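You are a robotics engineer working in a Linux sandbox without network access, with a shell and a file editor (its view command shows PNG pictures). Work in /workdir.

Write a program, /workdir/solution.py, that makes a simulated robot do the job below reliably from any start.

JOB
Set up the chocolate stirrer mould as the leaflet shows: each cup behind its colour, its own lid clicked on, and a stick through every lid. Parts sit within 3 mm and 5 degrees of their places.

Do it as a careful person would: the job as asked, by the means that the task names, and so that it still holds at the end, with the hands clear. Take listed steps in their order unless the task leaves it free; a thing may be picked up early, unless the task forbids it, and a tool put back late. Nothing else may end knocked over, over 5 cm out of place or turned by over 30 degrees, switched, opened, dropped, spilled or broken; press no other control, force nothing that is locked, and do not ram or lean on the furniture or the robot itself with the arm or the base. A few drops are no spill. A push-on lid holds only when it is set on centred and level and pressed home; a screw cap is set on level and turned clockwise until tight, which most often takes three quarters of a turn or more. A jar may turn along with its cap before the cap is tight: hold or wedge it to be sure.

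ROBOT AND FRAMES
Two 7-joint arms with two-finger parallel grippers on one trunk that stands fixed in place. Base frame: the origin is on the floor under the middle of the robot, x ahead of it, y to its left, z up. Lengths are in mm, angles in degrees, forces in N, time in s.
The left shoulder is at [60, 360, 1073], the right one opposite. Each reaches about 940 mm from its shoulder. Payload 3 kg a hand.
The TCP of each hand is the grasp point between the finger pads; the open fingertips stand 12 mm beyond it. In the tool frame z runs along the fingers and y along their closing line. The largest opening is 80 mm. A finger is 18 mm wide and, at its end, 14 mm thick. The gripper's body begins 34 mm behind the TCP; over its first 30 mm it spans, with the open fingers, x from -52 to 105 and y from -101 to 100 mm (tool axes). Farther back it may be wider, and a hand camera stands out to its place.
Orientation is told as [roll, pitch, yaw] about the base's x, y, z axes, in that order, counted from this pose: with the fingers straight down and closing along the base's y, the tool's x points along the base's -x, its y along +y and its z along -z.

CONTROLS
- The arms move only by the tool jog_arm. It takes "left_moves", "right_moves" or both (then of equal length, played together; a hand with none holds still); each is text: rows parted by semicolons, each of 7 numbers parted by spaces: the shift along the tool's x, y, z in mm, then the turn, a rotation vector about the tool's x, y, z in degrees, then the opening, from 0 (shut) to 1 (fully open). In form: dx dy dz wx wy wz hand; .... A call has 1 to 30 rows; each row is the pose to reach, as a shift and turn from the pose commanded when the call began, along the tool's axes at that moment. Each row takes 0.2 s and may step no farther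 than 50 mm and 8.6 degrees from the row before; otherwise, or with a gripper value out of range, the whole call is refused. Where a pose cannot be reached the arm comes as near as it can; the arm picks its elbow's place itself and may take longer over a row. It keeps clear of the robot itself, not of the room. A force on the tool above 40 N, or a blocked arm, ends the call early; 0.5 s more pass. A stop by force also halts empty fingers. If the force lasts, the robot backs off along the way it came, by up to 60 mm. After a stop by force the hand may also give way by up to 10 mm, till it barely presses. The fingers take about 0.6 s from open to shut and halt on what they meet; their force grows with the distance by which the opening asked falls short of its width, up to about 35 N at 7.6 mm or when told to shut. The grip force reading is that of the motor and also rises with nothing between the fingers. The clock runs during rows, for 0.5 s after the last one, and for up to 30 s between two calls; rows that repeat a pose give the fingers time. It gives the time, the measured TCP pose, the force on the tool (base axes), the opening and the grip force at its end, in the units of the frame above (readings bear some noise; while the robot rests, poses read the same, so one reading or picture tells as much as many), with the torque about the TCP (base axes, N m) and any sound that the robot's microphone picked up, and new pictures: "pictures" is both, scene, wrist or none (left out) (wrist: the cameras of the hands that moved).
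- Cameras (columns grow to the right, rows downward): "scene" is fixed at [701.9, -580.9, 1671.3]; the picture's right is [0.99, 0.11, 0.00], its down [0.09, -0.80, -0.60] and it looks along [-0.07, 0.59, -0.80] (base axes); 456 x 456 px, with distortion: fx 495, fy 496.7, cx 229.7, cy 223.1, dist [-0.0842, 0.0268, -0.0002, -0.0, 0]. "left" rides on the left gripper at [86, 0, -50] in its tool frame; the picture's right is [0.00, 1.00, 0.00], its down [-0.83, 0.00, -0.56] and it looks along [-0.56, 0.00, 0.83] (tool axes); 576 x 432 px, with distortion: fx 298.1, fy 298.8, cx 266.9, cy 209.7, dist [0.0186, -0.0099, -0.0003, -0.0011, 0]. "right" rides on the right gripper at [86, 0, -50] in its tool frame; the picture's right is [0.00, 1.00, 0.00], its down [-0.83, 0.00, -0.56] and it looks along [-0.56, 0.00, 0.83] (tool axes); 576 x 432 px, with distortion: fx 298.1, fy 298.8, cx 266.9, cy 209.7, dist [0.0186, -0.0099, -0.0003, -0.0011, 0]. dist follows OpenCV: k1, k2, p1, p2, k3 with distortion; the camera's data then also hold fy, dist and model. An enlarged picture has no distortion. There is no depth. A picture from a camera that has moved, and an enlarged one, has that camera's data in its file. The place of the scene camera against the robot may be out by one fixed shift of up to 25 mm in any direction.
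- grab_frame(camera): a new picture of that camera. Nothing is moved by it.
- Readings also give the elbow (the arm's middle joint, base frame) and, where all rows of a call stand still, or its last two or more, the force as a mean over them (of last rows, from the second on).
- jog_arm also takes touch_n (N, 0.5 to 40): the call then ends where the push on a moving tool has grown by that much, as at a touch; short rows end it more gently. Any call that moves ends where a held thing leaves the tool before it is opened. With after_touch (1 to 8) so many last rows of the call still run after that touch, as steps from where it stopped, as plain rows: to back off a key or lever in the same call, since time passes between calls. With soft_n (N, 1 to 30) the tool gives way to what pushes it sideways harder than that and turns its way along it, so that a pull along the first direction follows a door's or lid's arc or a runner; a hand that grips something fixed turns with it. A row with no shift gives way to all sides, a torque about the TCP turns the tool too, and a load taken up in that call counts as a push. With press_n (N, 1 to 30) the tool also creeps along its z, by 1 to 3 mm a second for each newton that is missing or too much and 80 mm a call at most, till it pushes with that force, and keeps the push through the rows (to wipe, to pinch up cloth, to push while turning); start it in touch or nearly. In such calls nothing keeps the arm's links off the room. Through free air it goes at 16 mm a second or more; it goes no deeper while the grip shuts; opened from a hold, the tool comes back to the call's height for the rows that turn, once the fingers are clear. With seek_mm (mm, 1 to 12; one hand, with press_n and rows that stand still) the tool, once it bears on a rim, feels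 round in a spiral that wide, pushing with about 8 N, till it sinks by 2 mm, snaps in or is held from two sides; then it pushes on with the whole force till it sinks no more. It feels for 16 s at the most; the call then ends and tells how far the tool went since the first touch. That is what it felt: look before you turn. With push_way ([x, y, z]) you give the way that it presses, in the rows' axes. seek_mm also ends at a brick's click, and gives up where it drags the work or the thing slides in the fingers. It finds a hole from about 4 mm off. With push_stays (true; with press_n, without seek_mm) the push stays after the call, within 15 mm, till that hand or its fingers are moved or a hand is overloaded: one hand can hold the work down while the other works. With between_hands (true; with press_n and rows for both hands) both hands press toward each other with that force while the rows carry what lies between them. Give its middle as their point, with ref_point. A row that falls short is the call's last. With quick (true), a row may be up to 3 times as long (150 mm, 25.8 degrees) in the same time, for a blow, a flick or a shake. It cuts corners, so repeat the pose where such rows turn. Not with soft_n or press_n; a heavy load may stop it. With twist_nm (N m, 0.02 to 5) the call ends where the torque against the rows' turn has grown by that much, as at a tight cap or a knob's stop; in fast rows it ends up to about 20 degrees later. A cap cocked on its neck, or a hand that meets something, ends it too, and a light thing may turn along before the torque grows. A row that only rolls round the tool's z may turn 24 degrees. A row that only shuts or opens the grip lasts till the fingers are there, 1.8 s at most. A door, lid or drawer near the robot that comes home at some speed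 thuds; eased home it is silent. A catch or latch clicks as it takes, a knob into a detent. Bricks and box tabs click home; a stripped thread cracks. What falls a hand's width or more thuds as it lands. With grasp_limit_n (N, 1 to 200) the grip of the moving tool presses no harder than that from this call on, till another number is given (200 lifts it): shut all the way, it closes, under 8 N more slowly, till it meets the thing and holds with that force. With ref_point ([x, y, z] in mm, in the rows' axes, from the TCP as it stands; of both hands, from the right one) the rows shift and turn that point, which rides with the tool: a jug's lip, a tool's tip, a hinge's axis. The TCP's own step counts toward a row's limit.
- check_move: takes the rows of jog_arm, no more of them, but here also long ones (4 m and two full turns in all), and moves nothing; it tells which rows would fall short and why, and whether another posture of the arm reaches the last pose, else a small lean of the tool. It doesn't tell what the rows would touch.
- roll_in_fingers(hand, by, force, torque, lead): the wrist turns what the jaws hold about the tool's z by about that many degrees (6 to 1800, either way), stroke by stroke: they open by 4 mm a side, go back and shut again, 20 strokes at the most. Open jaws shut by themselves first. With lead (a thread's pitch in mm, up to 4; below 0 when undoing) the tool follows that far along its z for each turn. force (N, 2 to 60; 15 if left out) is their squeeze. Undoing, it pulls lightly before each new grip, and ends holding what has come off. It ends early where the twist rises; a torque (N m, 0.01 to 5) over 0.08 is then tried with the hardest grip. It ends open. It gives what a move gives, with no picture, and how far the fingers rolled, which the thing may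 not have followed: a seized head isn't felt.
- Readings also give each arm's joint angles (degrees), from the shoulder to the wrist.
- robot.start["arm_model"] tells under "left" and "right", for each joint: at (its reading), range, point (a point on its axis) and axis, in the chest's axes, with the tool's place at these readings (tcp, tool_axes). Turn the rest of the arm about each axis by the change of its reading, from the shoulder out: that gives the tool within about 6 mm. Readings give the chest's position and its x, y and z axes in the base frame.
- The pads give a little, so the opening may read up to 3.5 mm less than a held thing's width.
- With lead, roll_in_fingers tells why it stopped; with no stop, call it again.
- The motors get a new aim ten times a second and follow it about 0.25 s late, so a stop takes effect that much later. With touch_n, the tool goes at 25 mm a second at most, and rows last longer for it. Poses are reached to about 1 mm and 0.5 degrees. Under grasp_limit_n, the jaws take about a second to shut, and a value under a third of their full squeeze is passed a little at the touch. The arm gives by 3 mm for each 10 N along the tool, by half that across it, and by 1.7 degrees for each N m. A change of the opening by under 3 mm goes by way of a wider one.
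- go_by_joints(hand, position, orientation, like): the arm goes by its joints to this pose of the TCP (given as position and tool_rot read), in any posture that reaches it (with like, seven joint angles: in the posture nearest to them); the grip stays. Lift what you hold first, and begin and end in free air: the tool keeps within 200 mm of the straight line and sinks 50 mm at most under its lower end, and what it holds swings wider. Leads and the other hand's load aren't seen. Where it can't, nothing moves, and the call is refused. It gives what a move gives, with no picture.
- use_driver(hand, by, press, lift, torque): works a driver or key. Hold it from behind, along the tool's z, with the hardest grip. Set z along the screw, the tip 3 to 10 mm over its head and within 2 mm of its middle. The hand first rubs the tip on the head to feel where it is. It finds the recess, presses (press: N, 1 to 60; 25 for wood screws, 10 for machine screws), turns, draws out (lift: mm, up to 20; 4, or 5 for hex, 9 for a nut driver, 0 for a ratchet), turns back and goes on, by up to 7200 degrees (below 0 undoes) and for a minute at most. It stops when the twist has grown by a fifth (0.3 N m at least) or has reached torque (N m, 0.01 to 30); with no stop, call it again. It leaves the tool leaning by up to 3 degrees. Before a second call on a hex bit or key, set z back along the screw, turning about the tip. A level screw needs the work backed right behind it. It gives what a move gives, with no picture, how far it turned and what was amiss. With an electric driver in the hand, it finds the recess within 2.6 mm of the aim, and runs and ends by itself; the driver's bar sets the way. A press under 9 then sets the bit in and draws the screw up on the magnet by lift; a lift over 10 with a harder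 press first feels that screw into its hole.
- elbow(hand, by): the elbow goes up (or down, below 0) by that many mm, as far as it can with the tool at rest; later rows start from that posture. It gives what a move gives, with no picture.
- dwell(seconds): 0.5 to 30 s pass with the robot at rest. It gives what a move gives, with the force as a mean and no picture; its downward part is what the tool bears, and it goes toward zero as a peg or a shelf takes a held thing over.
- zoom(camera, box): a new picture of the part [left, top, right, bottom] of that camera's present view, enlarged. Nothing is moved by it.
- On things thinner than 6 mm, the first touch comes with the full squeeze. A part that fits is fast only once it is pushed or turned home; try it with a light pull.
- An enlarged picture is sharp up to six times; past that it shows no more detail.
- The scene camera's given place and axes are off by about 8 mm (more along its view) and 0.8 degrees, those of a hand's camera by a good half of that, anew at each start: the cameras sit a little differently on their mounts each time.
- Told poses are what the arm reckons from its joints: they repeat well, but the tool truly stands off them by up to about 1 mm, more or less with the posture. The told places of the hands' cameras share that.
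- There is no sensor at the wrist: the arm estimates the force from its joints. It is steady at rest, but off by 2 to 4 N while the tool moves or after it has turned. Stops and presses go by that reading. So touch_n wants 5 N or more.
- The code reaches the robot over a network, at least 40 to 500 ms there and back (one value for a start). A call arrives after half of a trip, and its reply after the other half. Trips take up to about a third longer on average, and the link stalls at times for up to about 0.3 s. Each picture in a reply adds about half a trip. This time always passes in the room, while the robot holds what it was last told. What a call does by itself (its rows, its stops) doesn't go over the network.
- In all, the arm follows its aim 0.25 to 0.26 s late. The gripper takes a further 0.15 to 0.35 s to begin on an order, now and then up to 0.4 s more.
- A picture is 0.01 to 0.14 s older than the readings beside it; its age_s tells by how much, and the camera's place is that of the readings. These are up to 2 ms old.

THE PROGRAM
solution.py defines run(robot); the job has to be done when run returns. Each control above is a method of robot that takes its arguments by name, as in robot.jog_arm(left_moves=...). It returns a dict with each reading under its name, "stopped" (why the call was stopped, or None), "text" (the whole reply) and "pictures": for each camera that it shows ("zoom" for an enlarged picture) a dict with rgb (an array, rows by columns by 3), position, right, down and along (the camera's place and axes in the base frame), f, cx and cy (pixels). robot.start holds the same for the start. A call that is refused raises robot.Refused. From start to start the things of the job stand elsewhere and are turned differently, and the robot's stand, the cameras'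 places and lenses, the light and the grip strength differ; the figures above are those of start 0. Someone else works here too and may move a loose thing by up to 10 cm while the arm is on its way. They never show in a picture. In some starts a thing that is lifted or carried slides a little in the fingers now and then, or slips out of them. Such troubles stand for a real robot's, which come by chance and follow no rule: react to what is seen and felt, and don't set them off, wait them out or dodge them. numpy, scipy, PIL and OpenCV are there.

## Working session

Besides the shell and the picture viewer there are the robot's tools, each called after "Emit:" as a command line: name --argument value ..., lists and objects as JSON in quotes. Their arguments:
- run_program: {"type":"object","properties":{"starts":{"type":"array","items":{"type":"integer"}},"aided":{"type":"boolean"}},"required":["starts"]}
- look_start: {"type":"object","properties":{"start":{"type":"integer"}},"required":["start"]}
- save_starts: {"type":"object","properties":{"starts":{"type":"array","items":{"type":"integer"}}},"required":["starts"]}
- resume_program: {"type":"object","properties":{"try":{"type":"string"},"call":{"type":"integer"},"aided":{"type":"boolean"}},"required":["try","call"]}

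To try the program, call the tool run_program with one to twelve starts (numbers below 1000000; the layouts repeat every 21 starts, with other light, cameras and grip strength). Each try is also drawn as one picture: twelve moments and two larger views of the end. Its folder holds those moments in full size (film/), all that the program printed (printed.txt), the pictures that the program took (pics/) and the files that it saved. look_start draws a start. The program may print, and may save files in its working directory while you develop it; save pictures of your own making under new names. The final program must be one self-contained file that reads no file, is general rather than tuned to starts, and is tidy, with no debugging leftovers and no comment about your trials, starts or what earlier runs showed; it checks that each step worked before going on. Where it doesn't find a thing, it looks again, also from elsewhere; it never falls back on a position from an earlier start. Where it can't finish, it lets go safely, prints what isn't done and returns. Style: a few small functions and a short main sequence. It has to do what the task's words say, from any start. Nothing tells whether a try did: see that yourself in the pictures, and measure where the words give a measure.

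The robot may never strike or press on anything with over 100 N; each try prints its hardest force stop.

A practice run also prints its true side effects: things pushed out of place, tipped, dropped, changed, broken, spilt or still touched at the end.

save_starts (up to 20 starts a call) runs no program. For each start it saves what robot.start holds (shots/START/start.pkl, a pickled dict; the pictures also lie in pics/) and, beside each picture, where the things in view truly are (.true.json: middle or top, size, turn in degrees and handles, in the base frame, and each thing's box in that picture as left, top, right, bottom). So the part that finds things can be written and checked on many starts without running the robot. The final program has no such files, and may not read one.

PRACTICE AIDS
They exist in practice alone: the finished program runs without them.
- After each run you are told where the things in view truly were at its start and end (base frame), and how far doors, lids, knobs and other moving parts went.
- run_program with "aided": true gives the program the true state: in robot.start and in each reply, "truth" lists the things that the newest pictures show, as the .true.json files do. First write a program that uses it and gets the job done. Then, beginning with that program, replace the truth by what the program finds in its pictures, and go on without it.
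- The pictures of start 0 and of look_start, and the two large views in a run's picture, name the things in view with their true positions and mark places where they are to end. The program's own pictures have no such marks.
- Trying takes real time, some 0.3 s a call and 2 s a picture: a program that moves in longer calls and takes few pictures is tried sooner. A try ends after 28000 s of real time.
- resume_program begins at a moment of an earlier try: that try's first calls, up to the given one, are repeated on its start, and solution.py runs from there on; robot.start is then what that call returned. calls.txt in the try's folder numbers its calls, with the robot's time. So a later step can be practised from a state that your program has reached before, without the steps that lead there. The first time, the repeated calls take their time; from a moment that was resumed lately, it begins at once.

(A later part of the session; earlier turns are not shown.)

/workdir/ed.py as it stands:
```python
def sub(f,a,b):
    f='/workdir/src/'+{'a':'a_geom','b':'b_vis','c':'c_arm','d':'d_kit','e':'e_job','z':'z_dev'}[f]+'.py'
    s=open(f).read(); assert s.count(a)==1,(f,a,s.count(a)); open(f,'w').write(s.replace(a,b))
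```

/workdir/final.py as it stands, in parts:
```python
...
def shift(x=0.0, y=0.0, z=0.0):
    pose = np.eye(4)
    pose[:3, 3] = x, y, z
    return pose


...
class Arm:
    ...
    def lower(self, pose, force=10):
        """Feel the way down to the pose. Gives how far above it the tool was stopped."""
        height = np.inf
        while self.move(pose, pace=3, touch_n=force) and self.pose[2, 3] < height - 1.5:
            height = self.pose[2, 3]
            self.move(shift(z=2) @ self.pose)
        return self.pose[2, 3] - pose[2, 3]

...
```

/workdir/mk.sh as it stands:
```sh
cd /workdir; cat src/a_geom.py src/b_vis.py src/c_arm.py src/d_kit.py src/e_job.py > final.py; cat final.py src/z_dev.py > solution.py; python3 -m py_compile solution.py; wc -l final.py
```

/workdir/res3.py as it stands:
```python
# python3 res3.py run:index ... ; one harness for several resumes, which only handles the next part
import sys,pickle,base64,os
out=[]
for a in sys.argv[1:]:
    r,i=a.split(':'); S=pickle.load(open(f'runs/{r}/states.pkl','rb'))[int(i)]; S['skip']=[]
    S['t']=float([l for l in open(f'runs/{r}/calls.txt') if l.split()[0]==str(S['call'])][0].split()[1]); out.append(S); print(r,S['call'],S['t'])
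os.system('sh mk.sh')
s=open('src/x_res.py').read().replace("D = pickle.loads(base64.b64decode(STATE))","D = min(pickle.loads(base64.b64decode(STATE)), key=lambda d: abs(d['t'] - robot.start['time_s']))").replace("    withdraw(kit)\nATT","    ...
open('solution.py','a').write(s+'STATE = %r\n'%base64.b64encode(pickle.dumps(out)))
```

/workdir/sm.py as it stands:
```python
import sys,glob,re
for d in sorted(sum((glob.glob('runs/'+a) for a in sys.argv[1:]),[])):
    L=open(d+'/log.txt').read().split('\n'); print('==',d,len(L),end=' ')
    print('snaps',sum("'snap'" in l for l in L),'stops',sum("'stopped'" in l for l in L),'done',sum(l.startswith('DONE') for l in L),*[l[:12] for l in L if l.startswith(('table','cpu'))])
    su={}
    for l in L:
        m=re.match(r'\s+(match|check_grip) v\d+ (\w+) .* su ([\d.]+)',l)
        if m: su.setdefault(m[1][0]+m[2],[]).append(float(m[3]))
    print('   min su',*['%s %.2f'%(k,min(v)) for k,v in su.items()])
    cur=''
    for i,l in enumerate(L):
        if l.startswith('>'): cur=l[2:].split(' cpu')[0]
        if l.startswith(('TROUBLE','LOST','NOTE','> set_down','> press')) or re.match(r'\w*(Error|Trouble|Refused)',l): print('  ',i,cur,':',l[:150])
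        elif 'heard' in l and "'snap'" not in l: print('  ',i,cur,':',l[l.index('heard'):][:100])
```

```bash
cd /workdir && grep -v '^   #' runs/051_start8/log.txt | cut -c1-200 | tail -60; echo ======; grep -v '^   #' runs/050_start19/log.txt | grep -v ' match v' | cut -c1-200 | tail -40
```

```text
    match v37 PLATE [733.3 -48.3 847.1] d [ 0.1  1.9 -3.3] lean 0.0 su 0.19/0.19 n2
    match v38 PLATE [ 609.3 -177.6  852. ] d [9.3 2.2 1.6] lean 0.0 su 0.24/0.08 n2
    match v39 PLATE [646.2 -36.5 848.4] d [ 0.6  0.5 -2. ] lean 0.0 su 0.12/0.10 n2
    match v40 PLATE [ 675.5 -243.4  851.6] d [5.8 6.  1.2] lean 0.0 su 0.22/0.13 n2
    match v41 PLATE [ 697.3 -265.1  851.7] d [8.5 3.5 1.4] lean 0.0 su 0.22/0.08 n2
    match v42 PLATE [612.  -49.1 847.4] d [-1.3  1.1 -3. ] lean 0.0 su 0.06/0.06 n2
    match v43 PLATE [750.3 -80.8 850.7] d [-3.3 -9.1  0.4] lean 0.0 su 0.16/0.16 n2
    match v44 PLATE [694.6 -20.8 851.1] d [ 3.4 -3.   0.8] lean 0.0 su 0.24/0.21 n2
    match v46 PLATE [750.6   6.3 892.7] d [ -9.9 -10.4   2.3] lean 0.0 su 0.25/0.05 n2
    match v47 PLATE [671.7 -70.1 851.6] d [ 1.3 -2.5  1.3] lean 0.0 su 0.09/0.07 n2
    match v48 PLATE [ 669.1 -241.1  849.8] d [ 7.1  6.5 -0.5] lean 0.0 su 0.24/0.14 n2
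    match v49 PLATE [467.3 -41.7 853.8] d [8.1 4.3 3.5] lean 0.0 su 0.20/0.13 n2
    match v50 PLATE [ 684.9 -270.3  846.1] d [ 2.5 -2.3 -4.3] lean 0.0 su 0.17/0.17 n2
    match v51 PLATE [436.3 -22.2 844.7] d [-2.5  3.4 -5.6] lean 0.0 su 0.23/0.23 n2
    match v52 PLATE [ 607.8 -192.8  844.5] d [-7.4  8.  -5.8] lean 0.0 su 0.25/0.17 n2
    match v53 PLATE [ 531.5 -116.9  844.3] d [ 5.1 -4.9 -6. ] lean 0.0 su 0.23/0.19 n2
    match v54 PLATE [ 574.1 -159.3  844.5] d [-6.3  6.7 -5.9] lean 0.0 su 0.24/0.20 n2
    match_askew v66 PLATE [719.4 -12.1 863.6] d [ 10.6  -4.  -22.5] lean 71.2 su 0.44/0.24 n6
    match_askew v68 PLATE [646.4 -96.7 867.5] d [-1.1  0.3  2.1] lean 9.1 su 0.13/0.12 n6
    match_askew v70 PLATE [549.9  29.1 889. ] d [ -3.    5.3 -21.6] lean 2.8 su 0.13/0.12 n6
    match_askew v72 PLATE [732.9 -33.1 875.4] d [ -0.6   2.1 -10.7] lean 71.2 su 0.46/0.46 n6
    match_askew v74 PLATE [730.3 -13.  874.6] d [ 18.3  -1.1 -11.5] lean 69.7 su 0.39/0.24 n6
    match_askew v76 PLATE [701.  -22.5 874.5] d [  1.1   1.6 -11.8] lean 69.4 su 0.28/0.22 n6
    match_askew v88 PLATE [601.9 -46.8 930. ] d [-2.   4.  19.4] lean 4.1 su 0.15/0.14 n6
    match_askew v90 PLATE [650.  -87.5 907. ] d [ 1.1 -1.2 -4. ] lean 22.1 su 0.15/0.15 n6
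    match_askew v92 PLATE [697.   -1.1 884.8] d [ 8.5  5.9 13.4] lean 70.7 su 0.32/0.29 n6
    match_askew v94 PLATE [723.5 -15.1 860.5] d [ 13.9  -7.1 -24.5] lean 69.1 su 0.48/0.43 n6
    match_askew v96 PLATE [713.6 -35.4 876. ] d [-13.   -1.1  -9. ] lean 69.7 su 0.29/0.27 n6
    match_askew v98 PLATE [686.5  19.8 876.1] d [-1.  -1.2  4.6] lean 70.3 su 0.44/0.41 n6
    match_askew v110 PLATE [723.3 -36.7 843.1] d [ -0.9   8.1 -14.7] lean 72.2 su 0.56/0.56 n6
    match_askew v112 PLATE [708.4 -29.6 872.9] d [  0.    4.4 -10.3] lean 68.4 su 0.31/0.31 n6
    match_askew v114 PLATE [693.1  -6.2 847.2] d [  0.1   5.6 -11.2] lean 72.2 su 0.56/0.56 n6
    match_askew v116 PLATE [ 621.9 -188.1  885. ] d [-10.8  12.1  -1.4] lean 0.3 su 0.24/0.22 n6
    match_askew v118 PLATE [733.6 -68.1 914.7] d [-4.6  1.2  7. ] lean 70.5 su 0.47/0.47 n6
    match_askew v120 PLATE [ 701.7 -150.1  849.2] d [ 0.3  0.9 -1.2] lean 1.2 su 0.15/0.13 n6
    match_askew v132 PLATE [712.8 -27.7 865.3] d [ 1.5  3.4 -6.1] lean 51.8 su 0.32/0.31 n6
    match_askew v134 PLATE [ 647.6 -229.7  897.6] d [ 3.8 -4.5  1.4] lean 33.1 su 0.21/0.21 n6
    match_askew v136 PLATE [ 657.8 -240.3  907.9] d [-4.7  4.1  7.6] lean 3.1 su 0.19/0.14 n6
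    match_askew v138 PLATE [482.9 -66.  895.2] d [-0.9 -0.8 -1.2] lean 0.8 su 0.23/0.23 n6
    match_askew v140 PLATE [669.6 -77.7 879.2] d [ 2.7 -0.6  4.5] lean 24.6 su 0.16/0.13 n6
    match_askew v142 PLATE [ 651.8 -235.9  874.6] d [-0.6 -0.5 -0.2] lean 0.7 su 0.22/0.22 n6
TROUBLE could not find the plate
Traceback (most recent call last):
  File "solution.py", line 1357, in run
    try: _run(Spy(robot))
         ~~~~^^^^^^^^^^^^
  File "solution.py", line 1384, in _run
    try: persevere(kit, install, part)
         ~~~~~~~~~^^^^^^^^^^^^^^^^^^^^
  File "solution.py", line 1229, in persevere
    return step(kit, *arguments)
  File "solution.py", line 1198, in install
    if kit.held is None and not part.is_home(part.pose):
                                ~~~~~~~~~~~~^^^^^^^^^^^
  File "solution.py", line 1341, in _is_home
    e = inv(s.place) @ pose
        ~~~~~~~~~~~~~^~~~~~
ValueError: matmul: Input operand 1 does not have enough dimensions (has 0, gufunc core with signature (n?,k),(k,m?)->(n?,m?) requires 1)

cpu 286.407117051
======
    match_askew v80 PLATE [ 706.4 -118.1  870.4] d [0.2 0.2 0.7] lean 52.6 su 0.82/0.82 n6
      TRUTH four-hole plate [(703.0, -121.0, 873.0, -48.0, 52)]
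      TRUTH four-hole plate [(703.0, -121.0, 874.0, -48.0, 52)]
TROUBLE Setback: the fingers met something on the way to the plate
      TRUTH four-hole plate [(703.0, -121.0, 873.0, -48.0, 52)]
> survey cpu 126
      TRUTH four-hole plate [(703.0, -121.0, 873.0, -48.0, 51)]
    match_askew v146 PLATE [ 705.3 -120.5  869.4] d [-0.1 -0.1 -0.2] lean 51.6 su 0.86/0.86 n6
    match_askew v148 PLATE [673.2 -84.7 869.3] d [ 0.5  0.5 -0.2] lean 50.9 su 0.55/0.55 n6
    match_askew v150 PLATE [ 737.7 -156.4  868.8] d [ 0.1 -0.  -0.8] lean 50.7 su 0.52/0.52 n6
    match_askew v152 PLATE [ 650.8 -252.7  882. ] d [-0.4 -4.2 -6.5] lean 13.1 su 0.16/0.16 n6
    match_askew v154 PLATE [496.9 -51.3 861.3] d [-0.5  0.5  1. ] lean 19.0 su 0.14/0.14 n6
    match_askew v156 PLATE [ 738.  -290.1  884.9] d [-1.8  4.6  9.7] lean 14.5 su 0.14/0.12 n6
table 849.9
   [('stand', [735, -91, 850]), ('leaflet', [798, -73, 850]), ('plate', [705, -120, 869]), ('green cup', [538, -117, 850]), ('orange cup', [632, -241, 850]), ('cream cup', [500, -31, 850]), ('brown cu
> pick plate cpu 227
PLAN pick cost 1 heading 42 tilt 32 roll 1 w 18 regrip 1 gaps [10. 12. 12.]
    match_askew v158 PLATE [ 706.1 -118.5  869.9] d [0.3 0.  0.5] lean 51.5 su 0.87/0.86 n6
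    match_askew v160 PLATE [ 706.  -118.3  870.3] d [-0.   0.2  0.4] lean 51.8 su 0.83/0.83 n6
      TRUTH four-hole plate [(703.0, -121.0, 873.0, -48.0, 52)]
      TRUTH four-hole plate [(704.0, -121.0, 874.0, -48.0, 52)]
TROUBLE Setback: the fingers met something on the way to the plate
> survey cpu 235
    match_askew v226 PLATE [ 705.2 -120.3  870.1] d [0.  0.4 0.6] lean 52.1 su 0.86/0.86 n6
    match_askew v228 PLATE [673.4 -84.8 869. ] d [ 0.9  0.3 -0.5] lean 51.2 su 0.56/0.55 n6
    match_askew v230 PLATE [ 737.9 -156.   869.1] d [ 0.1  0.1 -0.4] lean 51.1 su 0.51/0.51 n6
    match_askew v232 PLATE [ 650.  -252.6  881.7] d [-1.  -4.  -6.8] lean 18.1 su 0.15/0.15 n6
    match_askew v234 PLATE [504.9 -55.4 876.4] d [3.1 0.3 2.1] lean 5.4 su 0.15/0.14 n6
    match_askew v236 PLATE [ 694.1 -279.2  875.7] d [  1.7  -7.8 -12.6] lean 13.1 su 0.14/0.12 n6
table 849.9
   [('stand', [735, -91, 850]), ('leaflet', [798, -73, 850]), ('plate', [705, -120, 870]), ('green cup', [538, -116, 850]), ('orange cup', [633, -241, 850]), ('cream cup', [500, -31, 850]), ('brown cu
> pick plate cpu 347
PLAN pick cost 1 heading 42 tilt 32 roll 0 w 18 regrip 1 gaps [10.9 12.  12. ]
    match_askew v238 PLATE [ 706.1 -118.2  869.8] d [-0.1  0.1 -0.3] lean 52.1 su 0.87/0.87 n6
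    match_askew v240 PLATE [ 706.2 -118.   869.9] d [-0.3  0.1  0.1] lean 51.9 su 0.82/0.82 n6
TROUBLE Setback: the fingers met something on the way to the plate
TROUBLE GAVE UP plate
> withdraw cpu 357
> withdraw cpu 357
cpu 356.795399709
```

```bash
cd /workdir && python3 - <<'E'
from ed import sub
sub('e','''    if arm.lower(part.pose @ hold) > 3:
''','''    if part is kit.plate and askew:
        arm.lower(part.pose @ shift(z=14) @ hold)
    if arm.lower(part.pose @ hold) > 3:
''')
E
python3 res3.py 049_start19:1
```

```text
1275 final.py
049_start19 47 88.2
```

Emit:
resume_program --try "049_start19" --call 47 --aided true

```text
start 19: the program ran to its end; ended at 440 s after 197 calls; force stops 0; side effects: none; picture: runs/052_start19/film.png
truly, at the start (base frame, mm): mould stand middle [736.0, -89.0, 878.0], turned -48.0 degrees; four-hole plate middle [699.0, -182.0, 855.0], turned -43.0 degrees; brown mould cup middle [586.0, -176.0, 869.0], turned -47.0 degrees; wooden stirrer stick middle [614.0, 67.0, 901.0], turned -45.0 degrees; cream mould cup middle [501.0, -29.0, 869.0], turned -11.0 degrees; wooden stirrer stick middle [647.0, 33.0, 901.0], turned -45.0 degrees; orange mould cup middle [633.0, -239.0, 869.0], turned -24.0 degrees; wooden stirrer stick middle [582.0, 36.0, 901.0], turned -45.0 degrees; green mould cup middle [539.0, -114.0, 869.0], turned -30.0 degrees; wooden stirrer stick middle [616.0, 2.0, 901.0], turned -45.0 degrees; brown mould lid middle [820.0, -306.0, 857.0], turned -43.0 degrees; cream mould lid middle [849.0, -225.0, 857.0], turned -72.0 degrees; orange mould lid middle [719.0, -300.0, 857.0], turned -51.0 degrees; green mould lid middle [790.0, -365.0, 857.0], turned -48.0 degrees; stick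 block middle [615.0, 35.0, 864.0], turned -45.0 degrees; leaflet middle [872.0, 1.0, 983.0], turned -44.0 degrees
truly, at the end (base frame, mm): mould stand middle [736.0, -89.0, 878.0], turned -48.0 degrees; four-hole plate middle [736.0, -90.0, 895.0], turned -48.0 degrees; brown mould cup middle [586.0, -176.0, 869.0], turned -47.0 degrees; wooden stirrer stick middle [614.0, 67.0, 901.0], turned -45.0 degrees; cream mould cup middle [501.0, -29.0, 869.0], turned -11.0 degrees; wooden stirrer stick middle [647.0, 33.0, 901.0], turned -45.0 degrees; orange mould cup middle [633.0, -239.0, 869.0], turned -24.0 degrees; wooden stirrer stick middle [582.0, 36.0, 901.0], turned -45.0 degrees; green mould cup middle [539.0, -114.0, 869.0], turned -30.0 degrees; wooden stirrer stick middle [616.0, 2.0, 901.0], turned -45.0 degrees; brown mould lid middle [820.0, -306.0, 857.0], turned -43.0 degrees; cream mould lid middle [849.0, -225.0, 857.0], turned -72.0 degrees; orange mould lid middle [719.0, -300.0, 857.0], turned -51.0 degrees; green mould lid middle [790.0, -365.0, 857.0], turned -48.0 degrees; stick block middle [615.0, 35.0, 864.0], turned -45.0 degrees; leaflet middle [872.0, 1.0, 983.0], turned -44.0 degrees
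```

```bash
cd /workdir && grep -v '^   #' runs/052_start19/log.txt | grep -E '^(>|TROUBLE|PLAN|HOME)' | cut -c1-160; sh mk.sh
```

```text
> survey cpu 1
> pick plate cpu 112
PLAN pick cost 1 heading 42 tilt 32 roll 1 w 18 regrip 1 gaps [ 9.7 12.  12. ]
> set_down cpu 122
PLAN set_down cost 15 heading 42 tilt -20 roll -0 w 18 regrip 0 gaps [ 1.2  9.7 12. ]
> let_go cpu 123
> survey cpu 123
> pick plate cpu 137
PLAN pick cost 2 heading 42 tilt 14 roll 0 w 18 regrip 0 gaps [ 1.4  9.5 12. ]
> put cpu 141
> let_go cpu 142
HOME plate [ 0.4 -0.1  0. ] lean 0.0
HOME plate [ 0.4 -0.1  0. ] lean 0.0
HOME plate [ 0.4 -0.1  0. ] lean 0.0
HOME plate [ 0.4 -0.1  0. ] lean 0.0
> withdraw cpu 145
1275 final.py
```

Emit:
run_program --starts '[5,7,10,23,1,14]' --aided true

```text
start 5: the program ran to its end; ended at 833 s after 550 calls; force stops 0; side effects: none; picture: runs/053_start5/film.png
truly, at the start (base frame, mm): mould stand middle [766.0, -21.0, 878.0], turned -43.0 degrees; four-hole plate middle [689.0, -78.0, 855.0], turned 141.0 degrees; brown mould cup middle [606.0, -107.0, 869.0], turned -49.0 degrees; wooden stirrer stick middle [607.0, 140.0, 901.0], turned -44.0 degrees; cream mould cup middle [567.0, 43.0, 869.0], turned 140.0 degrees; wooden stirrer stick middle [642.0, 107.0, 901.0], turned -44.0 degrees; orange mould cup middle [650.0, -180.0, 869.0], turned -44.0 degrees; wooden stirrer stick middle [577.0, 109.0, 901.0], turned -44.0 degrees; green mould cup middle [502.0, 20.0, 869.0], turned -55.0 degrees; wooden stirrer stick middle [611.0, 75.0, 901.0], turned -44.0 degrees; brown mould lid middle [842.0, -225.0, 857.0], turned -43.0 degrees; cream mould lid middle [901.0, -132.0, 857.0], turned -45.0 degrees; orange mould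 lid middle [719.0, -230.0, 857.0], turned 129.0 degrees; green mould lid middle [775.0, -301.0, 857.0], turned -84.0 degrees; stick block middle [609.0, 108.0, 864.0], turned -44.0 degrees; leaflet middle [871.0, 93.0, 983.0], turned -45.0 degrees
truly, at the end (base frame, mm): mould stand middle [766.0, -21.0, 878.0], turned -43.0 degrees; four-hole plate middle [766.0, -21.0, 895.0], turned 137.0 degrees; brown mould cup middle [715.0, 28.0, 889.0], turned -88.0 degrees; wooden stirrer stick middle [819.0, -70.0, 919.0], turned -67.0 degrees; cream mould cup middle [750.0, -5.0, 889.0], turned 88.0 degrees; wooden stirrer stick middle [750.0, -5.0, 919.0], turned -55.0 degrees; orange mould cup middle [784.0, -38.0, 889.0], turned -74.0 degrees; wooden stirrer stick middle [784.0, -38.0, 919.0], turned -64.0 degrees; green mould cup middle [819.0, -70.0, 889.0], turned -96.0 degrees; wooden stirrer stick middle [716.0, 28.0, 919.0], turned -49.0 degrees; brown mould lid middle [715.0, 28.0, 910.0], turned -67.0 degrees; cream mould lid middle [750.0, -5.0, 910.0], turned -78.0 degrees; orange mould lid middle [784.0, -38.0, 910.0], turned 101.0 degrees; green mould lid middle [819.0, -70.0, 910.0], turned -82.0 degrees; stick block middle [609.0, 108.0, 864.0], turned -44.0 degrees; leaflet middle [871.0, 93.0, 983.0], turned -45.0 degrees
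The mould is set up.

start 7: the program ran to its end; ended at 838 s after 590 calls; force stops 0; side effects: none; picture: runs/053_start7/film.png
truly, at the start (base frame, mm): mould stand middle [753.0, -5.0, 878.0], turned -47.0 degrees; four-hole plate middle [666.0, -46.0, 855.0], turned -43.0 degrees; brown mould cup middle [583.0, -77.0, 869.0], turned -44.0 degrees; wooden stirrer stick middle [601.0, 171.0, 901.0], turned -61.0 degrees; cream mould cup middle [467.0, 34.0, 869.0], turned -107.0 degrees; wooden stirrer stick middle [624.0, 129.0, 901.0], turned -61.0 degrees; orange mould cup middle [640.0, -126.0, 869.0], turned -48.0 degrees; wooden stirrer stick middle [562.0, 149.0, 901.0], turned -61.0 degrees; green mould cup middle [523.0, -18.0, 869.0], turned -29.0 degrees; wooden stirrer stick middle [586.0, 107.0, 901.0], turned -61.0 degrees; brown mould lid middle [793.0, -180.0, 857.0], turned -51.0 degrees; cream mould lid middle [899.0, -123.0, 857.0], turned -38.0 degrees; orange mould lid middle [686.0, -174.0, 857.0], turned -49.0 degrees; green mould lid middle [745.0, -272.0, 857.0], turned 168.0 degrees; leaflet middle [816.0, 148.0, 983.0], turned -46.0 degrees; stick block middle [593.0, 139.0, 864.0], turned -61.0 degrees
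truly, at the end (base frame, mm): mould stand middle [753.0, -5.0, 878.0], turned -47.0 degrees; four-hole plate middle [753.0, -4.0, 895.0], turned -47.0 degrees; brown mould cup middle [705.0, 48.0, 889.0], turned -91.0 degrees; wooden stirrer stick middle [803.0, -57.0, 919.0], turned -83.0 degrees; cream mould cup middle [737.0, 13.0, 889.0], turned -170.0 degrees; wooden stirrer stick middle [738.0, 13.0, 919.0], turned -55.0 degrees; orange mould cup middle [771.0, -22.0, 889.0], turned -86.0 degrees; wooden stirrer stick middle [771.0, -22.0, 919.0], turned -81.0 degrees; green mould cup middle [803.0, -57.0, 889.0], turned -69.0 degrees; wooden stirrer stick middle [705.0, 48.0, 919.0], turned -71.0 degrees; brown mould lid middle [705.0, 48.0, 910.0], turned -87.0 degrees; cream mould lid middle [737.0, 13.0, 910.0], turned -52.0 degrees; orange mould lid middle [771.0, -22.0, 910.0], turned -87.0 degrees; green mould lid middle [803.0, -57.0, 910.0], turned 166.0 degrees; leaflet middle [816.0, 148.0, 983.0], turned -46.0 degrees; stick block middle [593.0, 139.0, 864.0], turned -60.0 degrees
Setback: there is no room to take hold of the cream cup
Setback: the orange lid is not where it was expected
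The mould is set up.

start 10: the program ran to its end; ended at 852 s after 548 calls; force stops 0; side effects: none; picture: runs/053_start10/film.png
truly, at the start (base frame, mm): mould stand middle [724.0, 11.0, 878.0], turned -53.0 degrees; four-hole plate middle [641.0, -58.0, 855.0], turned -44.0 degrees; brown mould cup middle [566.0, -95.0, 869.0], turned -38.0 degrees; wooden stirrer stick middle [514.0, 114.0, 901.0], turned -43.0 degrees; cream mould cup middle [436.0, 26.0, 869.0], turned -36.0 degrees; wooden stirrer stick middle [549.0, 82.0, 901.0], turned -43.0 degrees; orange mould cup middle [622.0, -143.0, 869.0], turned 10.0 degrees; wooden stirrer stick middle [484.0, 82.0, 901.0], turned -43.0 degrees; green mould cup middle [491.0, -17.0, 869.0], turned -51.0 degrees; wooden stirrer stick middle [519.0, 49.0, 901.0], turned -43.0 degrees; brown mould lid middle [797.0, -170.0, 857.0], turned -153.0 degrees; cream mould lid middle [859.0, -133.0, 857.0], turned -66.0 degrees; orange mould lid middle [670.0, -199.0, 857.0], turned -158.0 degrees; green mould lid middle [750.0, -252.0, 857.0], turned -61.0 degrees; stick block middle [517.0, 82.0, 864.0], turned -43.0 degrees; leaflet middle [836.0, 128.0, 983.0], turned -45.0 degrees
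truly, at the end (base frame, mm): mould stand middle [724.0, 11.0, 878.0], turned -53.0 degrees; four-hole plate middle [723.0, 11.0, 895.0], turned -53.0 degrees; brown mould cup middle [681.0, 69.0, 889.0], turned -89.0 degrees; wooden stirrer stick middle [767.0, -46.0, 919.0], turned -66.0 degrees; cream mould cup middle [710.0, 31.0, 889.0], turned -103.0 degrees; wooden stirrer stick middle [710.0, 31.0, 919.0], turned -53.0 degrees; orange mould cup middle [738.0, -8.0, 889.0], turned -34.0 degrees; wooden stirrer stick middle [738.0, -7.0, 919.0], turned -46.0 degrees; green mould cup middle [767.0, -46.0, 889.0], turned -99.0 degrees; wooden stirrer stick middle [681.0, 70.0, 919.0], turned -50.0 degrees; brown mould lid middle [681.0, 69.0, 910.0], turned 156.0 degrees; cream mould lid middle [710.0, 31.0, 910.0], turned -92.0 degrees; orange mould lid middle [738.0, -8.0, 910.0], turned 164.0 degrees; green mould lid middle [767.0, -46.0, 910.0], turned -73.0 degrees; stick block middle [517.0, 82.0, 864.0], turned -43.0 degrees; leaflet middle [836.0, 128.0, 983.0], turned -45.0 degrees
The mould is set up.

start 23: the program ran to its end; ended at 754 s after 522 calls; force stops 0; side effects: none; picture: runs/053_start23/film.png
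truly, at the start (base frame, mm): mould stand middle [680.0, -19.0, 878.0], turned -39.0 degrees; four-hole plate middle [617.0, -90.0, 855.0], turned -45.0 degrees; brown mould cup middle [533.0, -106.0, 869.0], turned -37.0 degrees; wooden stirrer stick middle [493.0, 130.0, 901.0], turned -44.0 degrees; cream mould cup middle [441.0, 41.0, 869.0], turned -53.0 degrees; wooden stirrer stick middle [528.0, 96.0, 901.0], turned -44.0 degrees; orange mould cup middle [593.0, -165.0, 869.0], turned 152.0 degrees; wooden stirrer stick middle [463.0, 98.0, 901.0], turned -44.0 degrees; green mould cup middle [437.0, -50.0, 869.0], turned -45.0 degrees; wooden stirrer stick middle [498.0, 65.0, 901.0], turned -44.0 degrees; brown mould lid middle [747.0, -227.0, 857.0], turned -50.0 degrees; cream mould lid middle [830.0, -200.0, 857.0], turned -36.0 degrees; orange mould lid middle [632.0, -233.0, 857.0], turned -47.0 degrees; green mould lid middle [685.0, -292.0, 857.0], turned -137.0 degrees; stick block middle [495.0, 97.0, 864.0], turned -44.0 degrees; leaflet middle [805.0, 85.0, 983.0], turned -44.0 degrees
truly, at the end (base frame, mm): mould stand middle [680.0, -19.0, 878.0], turned -39.0 degrees; four-hole plate middle [681.0, -19.0, 895.0], turned -39.0 degrees; brown mould cup middle [625.0, 27.0, 889.0], turned -71.0 degrees; wooden stirrer stick middle [737.0, -65.0, 919.0], turned -69.0 degrees; cream mould cup middle [663.0, -3.0, 889.0], turned -110.0 degrees; wooden stirrer stick middle [663.0, -3.0, 919.0], turned -57.0 degrees; orange mould cup middle [700.0, -33.0, 889.0], turned 125.0 degrees; wooden stirrer stick middle [699.0, -33.0, 919.0], turned -66.0 degrees; green mould cup middle [737.0, -65.0, 889.0], turned -78.0 degrees; wooden stirrer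 stick middle [625.0, 27.0, 919.0], turned -48.0 degrees; brown mould lid middle [625.0, 27.0, 910.0], turned -72.0 degrees; cream mould lid middle [663.0, -3.0, 910.0], turned -63.0 degrees; orange mould lid middle [700.0, -33.0, 910.0], turned -69.0 degrees; green mould lid middle [737.0, -65.0, 910.0], turned -131.0 degrees; leaflet middle [805.0, 85.0, 983.0], turned -44.0 degrees; stick block middle [495.0, 97.0, 864.0], turned -44.0 degrees
The mould is set up.

start 1: the program ran to its end; ended at 666 s after 503 calls; force stops 0; side effects: none; picture: runs/053_start1/film.png
truly, at the start (base frame, mm): mould stand middle [725.0, -6.0, 878.0], turned -45.0 degrees; four-hole plate middle [653.0, -54.0, 855.0], turned -45.0 degrees; brown mould cup middle [557.0, -94.0, 869.0], turned 75.0 degrees; wooden stirrer stick middle [581.0, 156.0, 901.0], turned -40.0 degrees; cream mould cup middle [488.0, 84.0, 869.0], turned -32.0 degrees; wooden stirrer stick middle [618.0, 125.0, 901.0], turned -40.0 degrees; orange mould cup middle [616.0, -148.0, 869.0], turned -165.0 degrees; wooden stirrer stick middle [552.0, 123.0, 901.0], turned -40.0 degrees; green mould cup middle [471.0, 8.0, 869.0], turned -41.0 degrees; wooden stirrer stick middle [589.0, 92.0, 901.0], turned -40.0 degrees; brown mould lid middle [790.0, -178.0, 857.0], turned -22.0 degrees; cream mould lid middle [867.0, -156.0, 857.0], turned -51.0 degrees; orange mould lid middle [681.0, -184.0, 857.0], turned -11.0 degrees; green mould lid middle [760.0, -250.0, 857.0], turned 97.0 degrees; stick block middle [585.0, 124.0, 864.0], turned -40.0 degrees; leaflet middle [812.0, 140.0, 983.0], turned -44.0 degrees
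truly, at the end (base frame, mm): mould stand middle [725.0, -6.0, 878.0], turned -45.0 degrees; four-hole plate middle [725.0, -5.0, 895.0], turned -46.0 degrees; brown mould cup middle [675.0, 47.0, 889.0], turned 31.0 degrees; wooden stirrer stick middle [775.0, -56.0, 919.0], turned -60.0 degrees; cream mould cup middle [709.0, 12.0, 889.0], turned -90.0 degrees; wooden stirrer stick middle [709.0, 13.0, 919.0], turned -51.0 degrees; orange mould cup middle [742.0, -22.0, 889.0], turned 160.0 degrees; wooden stirrer stick middle [741.0, -22.0, 919.0], turned -56.0 degrees; green mould cup middle [775.0, -56.0, 889.0], turned -91.0 degrees; wooden stirrer stick middle [675.0, 47.0, 919.0], turned -48.0 degrees; brown mould lid middle [675.0, 47.0, 910.0], turned -66.0 degrees; cream mould lid middle [709.0, 12.0, 910.0], turned -68.0 degrees; orange mould lid middle [742.0, -22.0, 910.0], turned -39.0 degrees; green mould lid middle [775.0, -56.0, 910.0], turned 86.0 degrees; leaflet middle [812.0, 140.0, 983.0], turned -44.0 degrees; stick block middle [585.0, 124.0, 864.0], turned -40.0 degrees
The mould is set up.

start 14: the program ran to its end; ended at 719 s after 519 calls; force stops 0; side effects: none; picture: runs/053_start14/film.png
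truly, at the start (base frame, mm): mould stand middle [743.0, 42.0, 878.0], turned -42.0 degrees; four-hole plate middle [683.0, -18.0, 855.0], turned -41.0 degrees; brown mould cup middle [590.0, -35.0, 869.0], turned -32.0 degrees; wooden stirrer stick middle [597.0, 224.0, 901.0], turned -48.0 degrees; cream mould cup middle [523.0, 102.0, 869.0], turned -71.0 degrees; wooden stirrer stick middle [629.0, 188.0, 901.0], turned -48.0 degrees; orange mould cup middle [629.0, -88.0, 869.0], turned -34.0 degrees; wooden stirrer stick middle [564.0, 195.0, 901.0], turned -48.0 degrees; green mould cup middle [498.0, 24.0, 869.0], turned -46.0 degrees; wooden stirrer stick middle [596.0, 159.0, 901.0], turned -48.0 degrees; brown mould lid middle [833.0, -202.0, 857.0], turned -55.0 degrees; cream mould lid middle [895.0, -114.0, 857.0], turned -67.0 degrees; orange mould lid middle [671.0, -141.0, 857.0], turned -54.0 degrees; green mould lid middle [764.0, -185.0, 857.0], turned -34.0 degrees; stick block middle [597.0, 192.0, 864.0], turned -48.0 degrees; leaflet middle [888.0, 145.0, 983.0], turned -46.0 degrees
truly, at the end (base frame, mm): mould stand middle [743.0, 42.0, 878.0], turned -42.0 degrees; four-hole plate middle [743.0, 43.0, 895.0], turned -42.0 degrees; brown mould cup middle [690.0, 91.0, 889.0], turned -72.0 degrees; wooden stirrer stick middle [796.0, -5.0, 919.0], turned -72.0 degrees; cream mould cup middle [725.0, 58.0, 889.0], turned -128.0 degrees; wooden stirrer stick middle [725.0, 59.0, 919.0], turned -52.0 degrees; orange mould cup middle [761.0, 26.0, 889.0], turned -60.0 degrees; wooden stirrer stick middle [761.0, 27.0, 919.0], turned -69.0 degrees; green mould cup middle [796.0, -5.0, 889.0], turned -85.0 degrees; wooden stirrer stick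 middle [690.0, 91.0, 919.0], turned -58.0 degrees; brown mould lid middle [690.0, 91.0, 910.0], turned -80.0 degrees; cream mould lid middle [725.0, 58.0, 910.0], turned -68.0 degrees; orange mould lid middle [761.0, 26.0, 910.0], turned -89.0 degrees; green mould lid middle [796.0, -5.0, 910.0], turned -39.0 degrees; stick block middle [597.0, 192.0, 864.0], turned -48.0 degrees; leaflet middle [888.0, 145.0, 983.0], turned -46.0 degrees
The mould is set up.
```

```bash
cd /workdir && python3 sm.py '053*'; grep -v '^   #' runs/053_start7/log.txt | grep -n -E '^(> (survey|pick)|TROUBLE|PLAN|table|   \[)' | cut -c1-420 | head -40
```

```text
== runs/053_start1 656 snaps 4 stops 2 done 1 table 850.3 cpu 104.1559
   min su mPLATE 0.90 mBLOCK 0.90 mCUP 0.17 mLID 0.85 mSTICK 0.73 mSTAND 0.87 cPLATE 0.88 cCUP 0.90 cLID 0.95 cSTICK 0.94
   268 press_home green lid : > press_home green lid cpu 68
   323 press_home orange lid : > press_home orange lid cpu 74
   374 press_home cream lid : > press_home cream lid cpu 81
   431 press_home brown lid : > press_home brown lid cpu 88
== runs/053_start10 678 snaps 4 stops 0 done 1 table 850.2 cpu 119.2288
   min su mPLATE 0.91 mBLOCK 0.94 mCUP 0.08 mLID 0.89 mSTICK 0.76 mSTAND 0.94 cPLATE 0.92 cCUP 0.92 cLID 0.94 cSTICK 0.96
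   301 press_home green lid : > press_home green lid cpu 80
   360 press_home orange lid : > press_home orange lid cpu 86
   419 press_home cream lid : > press_home cream lid cpu 95
   470 press_home brown lid : > press_home brown lid cpu 104
== runs/053_start14 659 snaps 4 stops 2 done 1 table 848.7 cpu 118.3155
   min su mPLATE 0.82 mBLOCK 0.92 mCUP 0.25 mLID 0.83 mSTICK 0.31 mSTAND 0.91 cPLATE 0.88 cCUP 0.87 cLID 0.93 cSTICK 0.91
   288 press_home green lid : > press_home green lid cpu 81
   338 press_home orange lid : > press_home orange lid cpu 86
   392 press_home cream lid : > press_home cream lid cpu 94
   442 press_home brown lid : > press_home brown lid cpu 101
== runs/053_start23 662 snaps 4 stops 1 done 1 table 849.5 cpu 108.4012
   min su mPLATE 0.88 mBLOCK 0.95 mCUP 0.10 mLID 0.87 mSTICK 0.72 mSTAND 0.88 cPLATE 0.90 cCUP 0.94 cLID 0.93 cSTICK 0.93
   299 press_home green lid : > press_home green lid cpu 73
   354 press_home orange lid : > press_home orange lid cpu 78
   406 press_home cream lid : > press_home cream lid cpu 85
   458 press_home brown lid : > press_home brown lid cpu 92
== runs/053_start5 697 snaps 4 stops 0 done 1 table 849.7 table 849.7 cpu 109.7181
   min su mPLATE 0.87 mBLOCK 0.90 mCUP 0.82 mLID 0.44 mSTICK 0.74 mSTAND 0.92 cPLATE 0.87 cCUP 0.83 cLID 0.91 cSTICK 0.92
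   286 press_home green lid : > press_home green lid cpu 63
   345 press_home orange lid : > press_home orange lid cpu 68
   371 set_down : > set_down cpu 78
   433 press_home cream lid : > press_home cream lid cpu 89
   485 press_home brown lid : > press_home brown lid cpu 95
== runs/053_start7 745 snaps 4 stops 1 done 1 table 849.5 table 850.0 table 850.0 table 850.0 cpu 131.6442
   min su mPLATE 0.87 mBLOCK 0.79 mCUP 0.00 mLID 0.02 mSTICK 0.75 mSTAND 0.88 cPLATE 0.92 cCUP 0.90 cLID 0.90 cSTICK 0.97
   151 pick cream cup : TROUBLE Setback: there is no room to take hold of the cream cup
   295 press_home green lid : > press_home green lid cpu 74
   319 pick orange lid : TROUBLE Setback: the orange lid is not where it was expected
   378 press_home orange lid : > press_home orange lid cpu 90
   406 set_down : > set_down cpu 98
   475 press_home cream lid : > press_home cream lid cpu 109
   526 press_home brown lid : > press_home brown lid cpu 115
1:> survey cpu 1
21:table 849.5
22:   [('stand', [752, -7, 850]), ('leaflet', [745, 80, 850]), ('plate', [666, -48, 850]), ('brown cup', [583, -78, 850]), ('cream cup', [711, 281, 850]), ('orange cup', [639, -127, 850]), ('green cup', [523, -20, 850]), ('brown lid', [792, -181, 850]), ('cream lid', [899, -125, 850]), ('orange lid', [686, -176, 850]), ('green lid', [744, -274, 850]), ('stick for the brown lid', [586, 105, 856]), ('stick for the crea
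24:> pick plate cpu 31
25:PLAN pick cost 1 heading 47 tilt 14 roll 0 w 18 regrip 0 gaps [1.4 7.8 7.9]
46:> pick green cup cpu 37
47:PLAN pick cost 1 heading 36 tilt 20 roll 0 w 40.4 regrip 0 gaps [12. 12. 12.]
72:> pick orange cup cpu 41
73:PLAN pick cost 2 heading 21 tilt 20 roll 0 w 40.4 regrip 0 gaps [12. 12. 12.]
99:> pick cream cup cpu 48
100:PLAN pick none
101:TROUBLE Setback: there is no room to take hold of the cream cup
102:> survey cpu 52
117:table 850.0
118:   [('stand', [753, -7, 850]), ('leaflet', [742, 79, 850]), ('cream cup', [466, 32, 850]), ('brown cup', [583, -79, 850]), ('green lid', [744, -274, 850]), ('orange lid', [685, -176, 850]), ('cream lid', [898, -125, 850]), ('brown lid', [792, -181, 850]), ('stick for the green lid', [600, 168, 856]), ('stick for the orange lid', [562, 146, 856]), ('stick for the cream lid', [623, 126, 856]), ('stick for the brown
119:> pick cream cup cpu 57
120:PLAN pick cost 2 heading 45 tilt 20 roll 0 w 40.4 regrip 0 gaps [12. 12. 12.]
146:> pick brown cup cpu 63
147:PLAN pick cost 3 heading 27 tilt 20 roll 0 w 40.4 regrip 0 gaps [12. 12. 12.]
172:> pick green lid cpu 70
173:PLAN pick cost 0 heading 6 tilt 20 roll 0 w 38.5 regrip 0 gaps [ 7.6 12.  12. ]
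203:> pick orange lid cpu 74
204:PLAN pick cost 2 heading 15 tilt 20 roll 0 w 38.5 regrip 0 gaps [ 7.6 12.  12. ]
208:TROUBLE Setback: the orange lid is not where it was expected
209:> survey cpu 80
220:table 850.0
221:   [('stand', [753, -7, 850]), ('leaflet', [745, 79, 850]), ('orange lid', [746, -251, 850]), ('cream lid', [898, -125, 850]), ('brown lid', [792, -181, 850]), ('stick for the green lid', [600, 168, 856]), ('stick for the orange lid', [562, 147, 856]), ('stick for the cream lid', [624, 127, 856]), ('stick for the brown lid', [586, 105, 856])]
222:> pick orange lid cpu 85
223:PLAN pick cost 2 heading 9 tilt 20 roll 0 w 38.5 regrip 0 gaps [ 7.6 12.  12. ]
254:> pick cream lid cpu 92
255:PLAN pick cost 27 heading 6 tilt 26 roll -8 w 38.5 regrip 1 gaps [ 1.5  6.9 10.5]
262:PLAN set_down cost 1 heading 34 tilt 26 roll -8 w 38.5 regrip 0 gaps [ 1. 12. 12.]
267:> survey cpu 99
277:table 850.0
278:   [('stand', [753, -7, 850]), ('leaflet', [745, 79, 850]), ('cream lid', [665, -49, 850]), ('brown lid', [792, -181, 850]), ('stick for the green lid', [600, 168, 856]), ('stick for the orange lid', [562, 147, 856]), ('stick for the cream lid', [624, 127, 856]), ('stick for the brown lid', [586, 105, 856])]
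279:> pick cream lid cpu 103
280:PLAN pick cost 2 heading 27 tilt 20 roll 0 w 38.5 regrip 0 gaps [ 7.6 12.  12. ]
312:> pick brown lid cpu 110
313:PLAN pick cost 3 heading 15 tilt 20 roll 0 w 38.5 regrip 0 gaps [ 7.6 12.  12. ]
344:> pick stick for the green lid cpu 117
```

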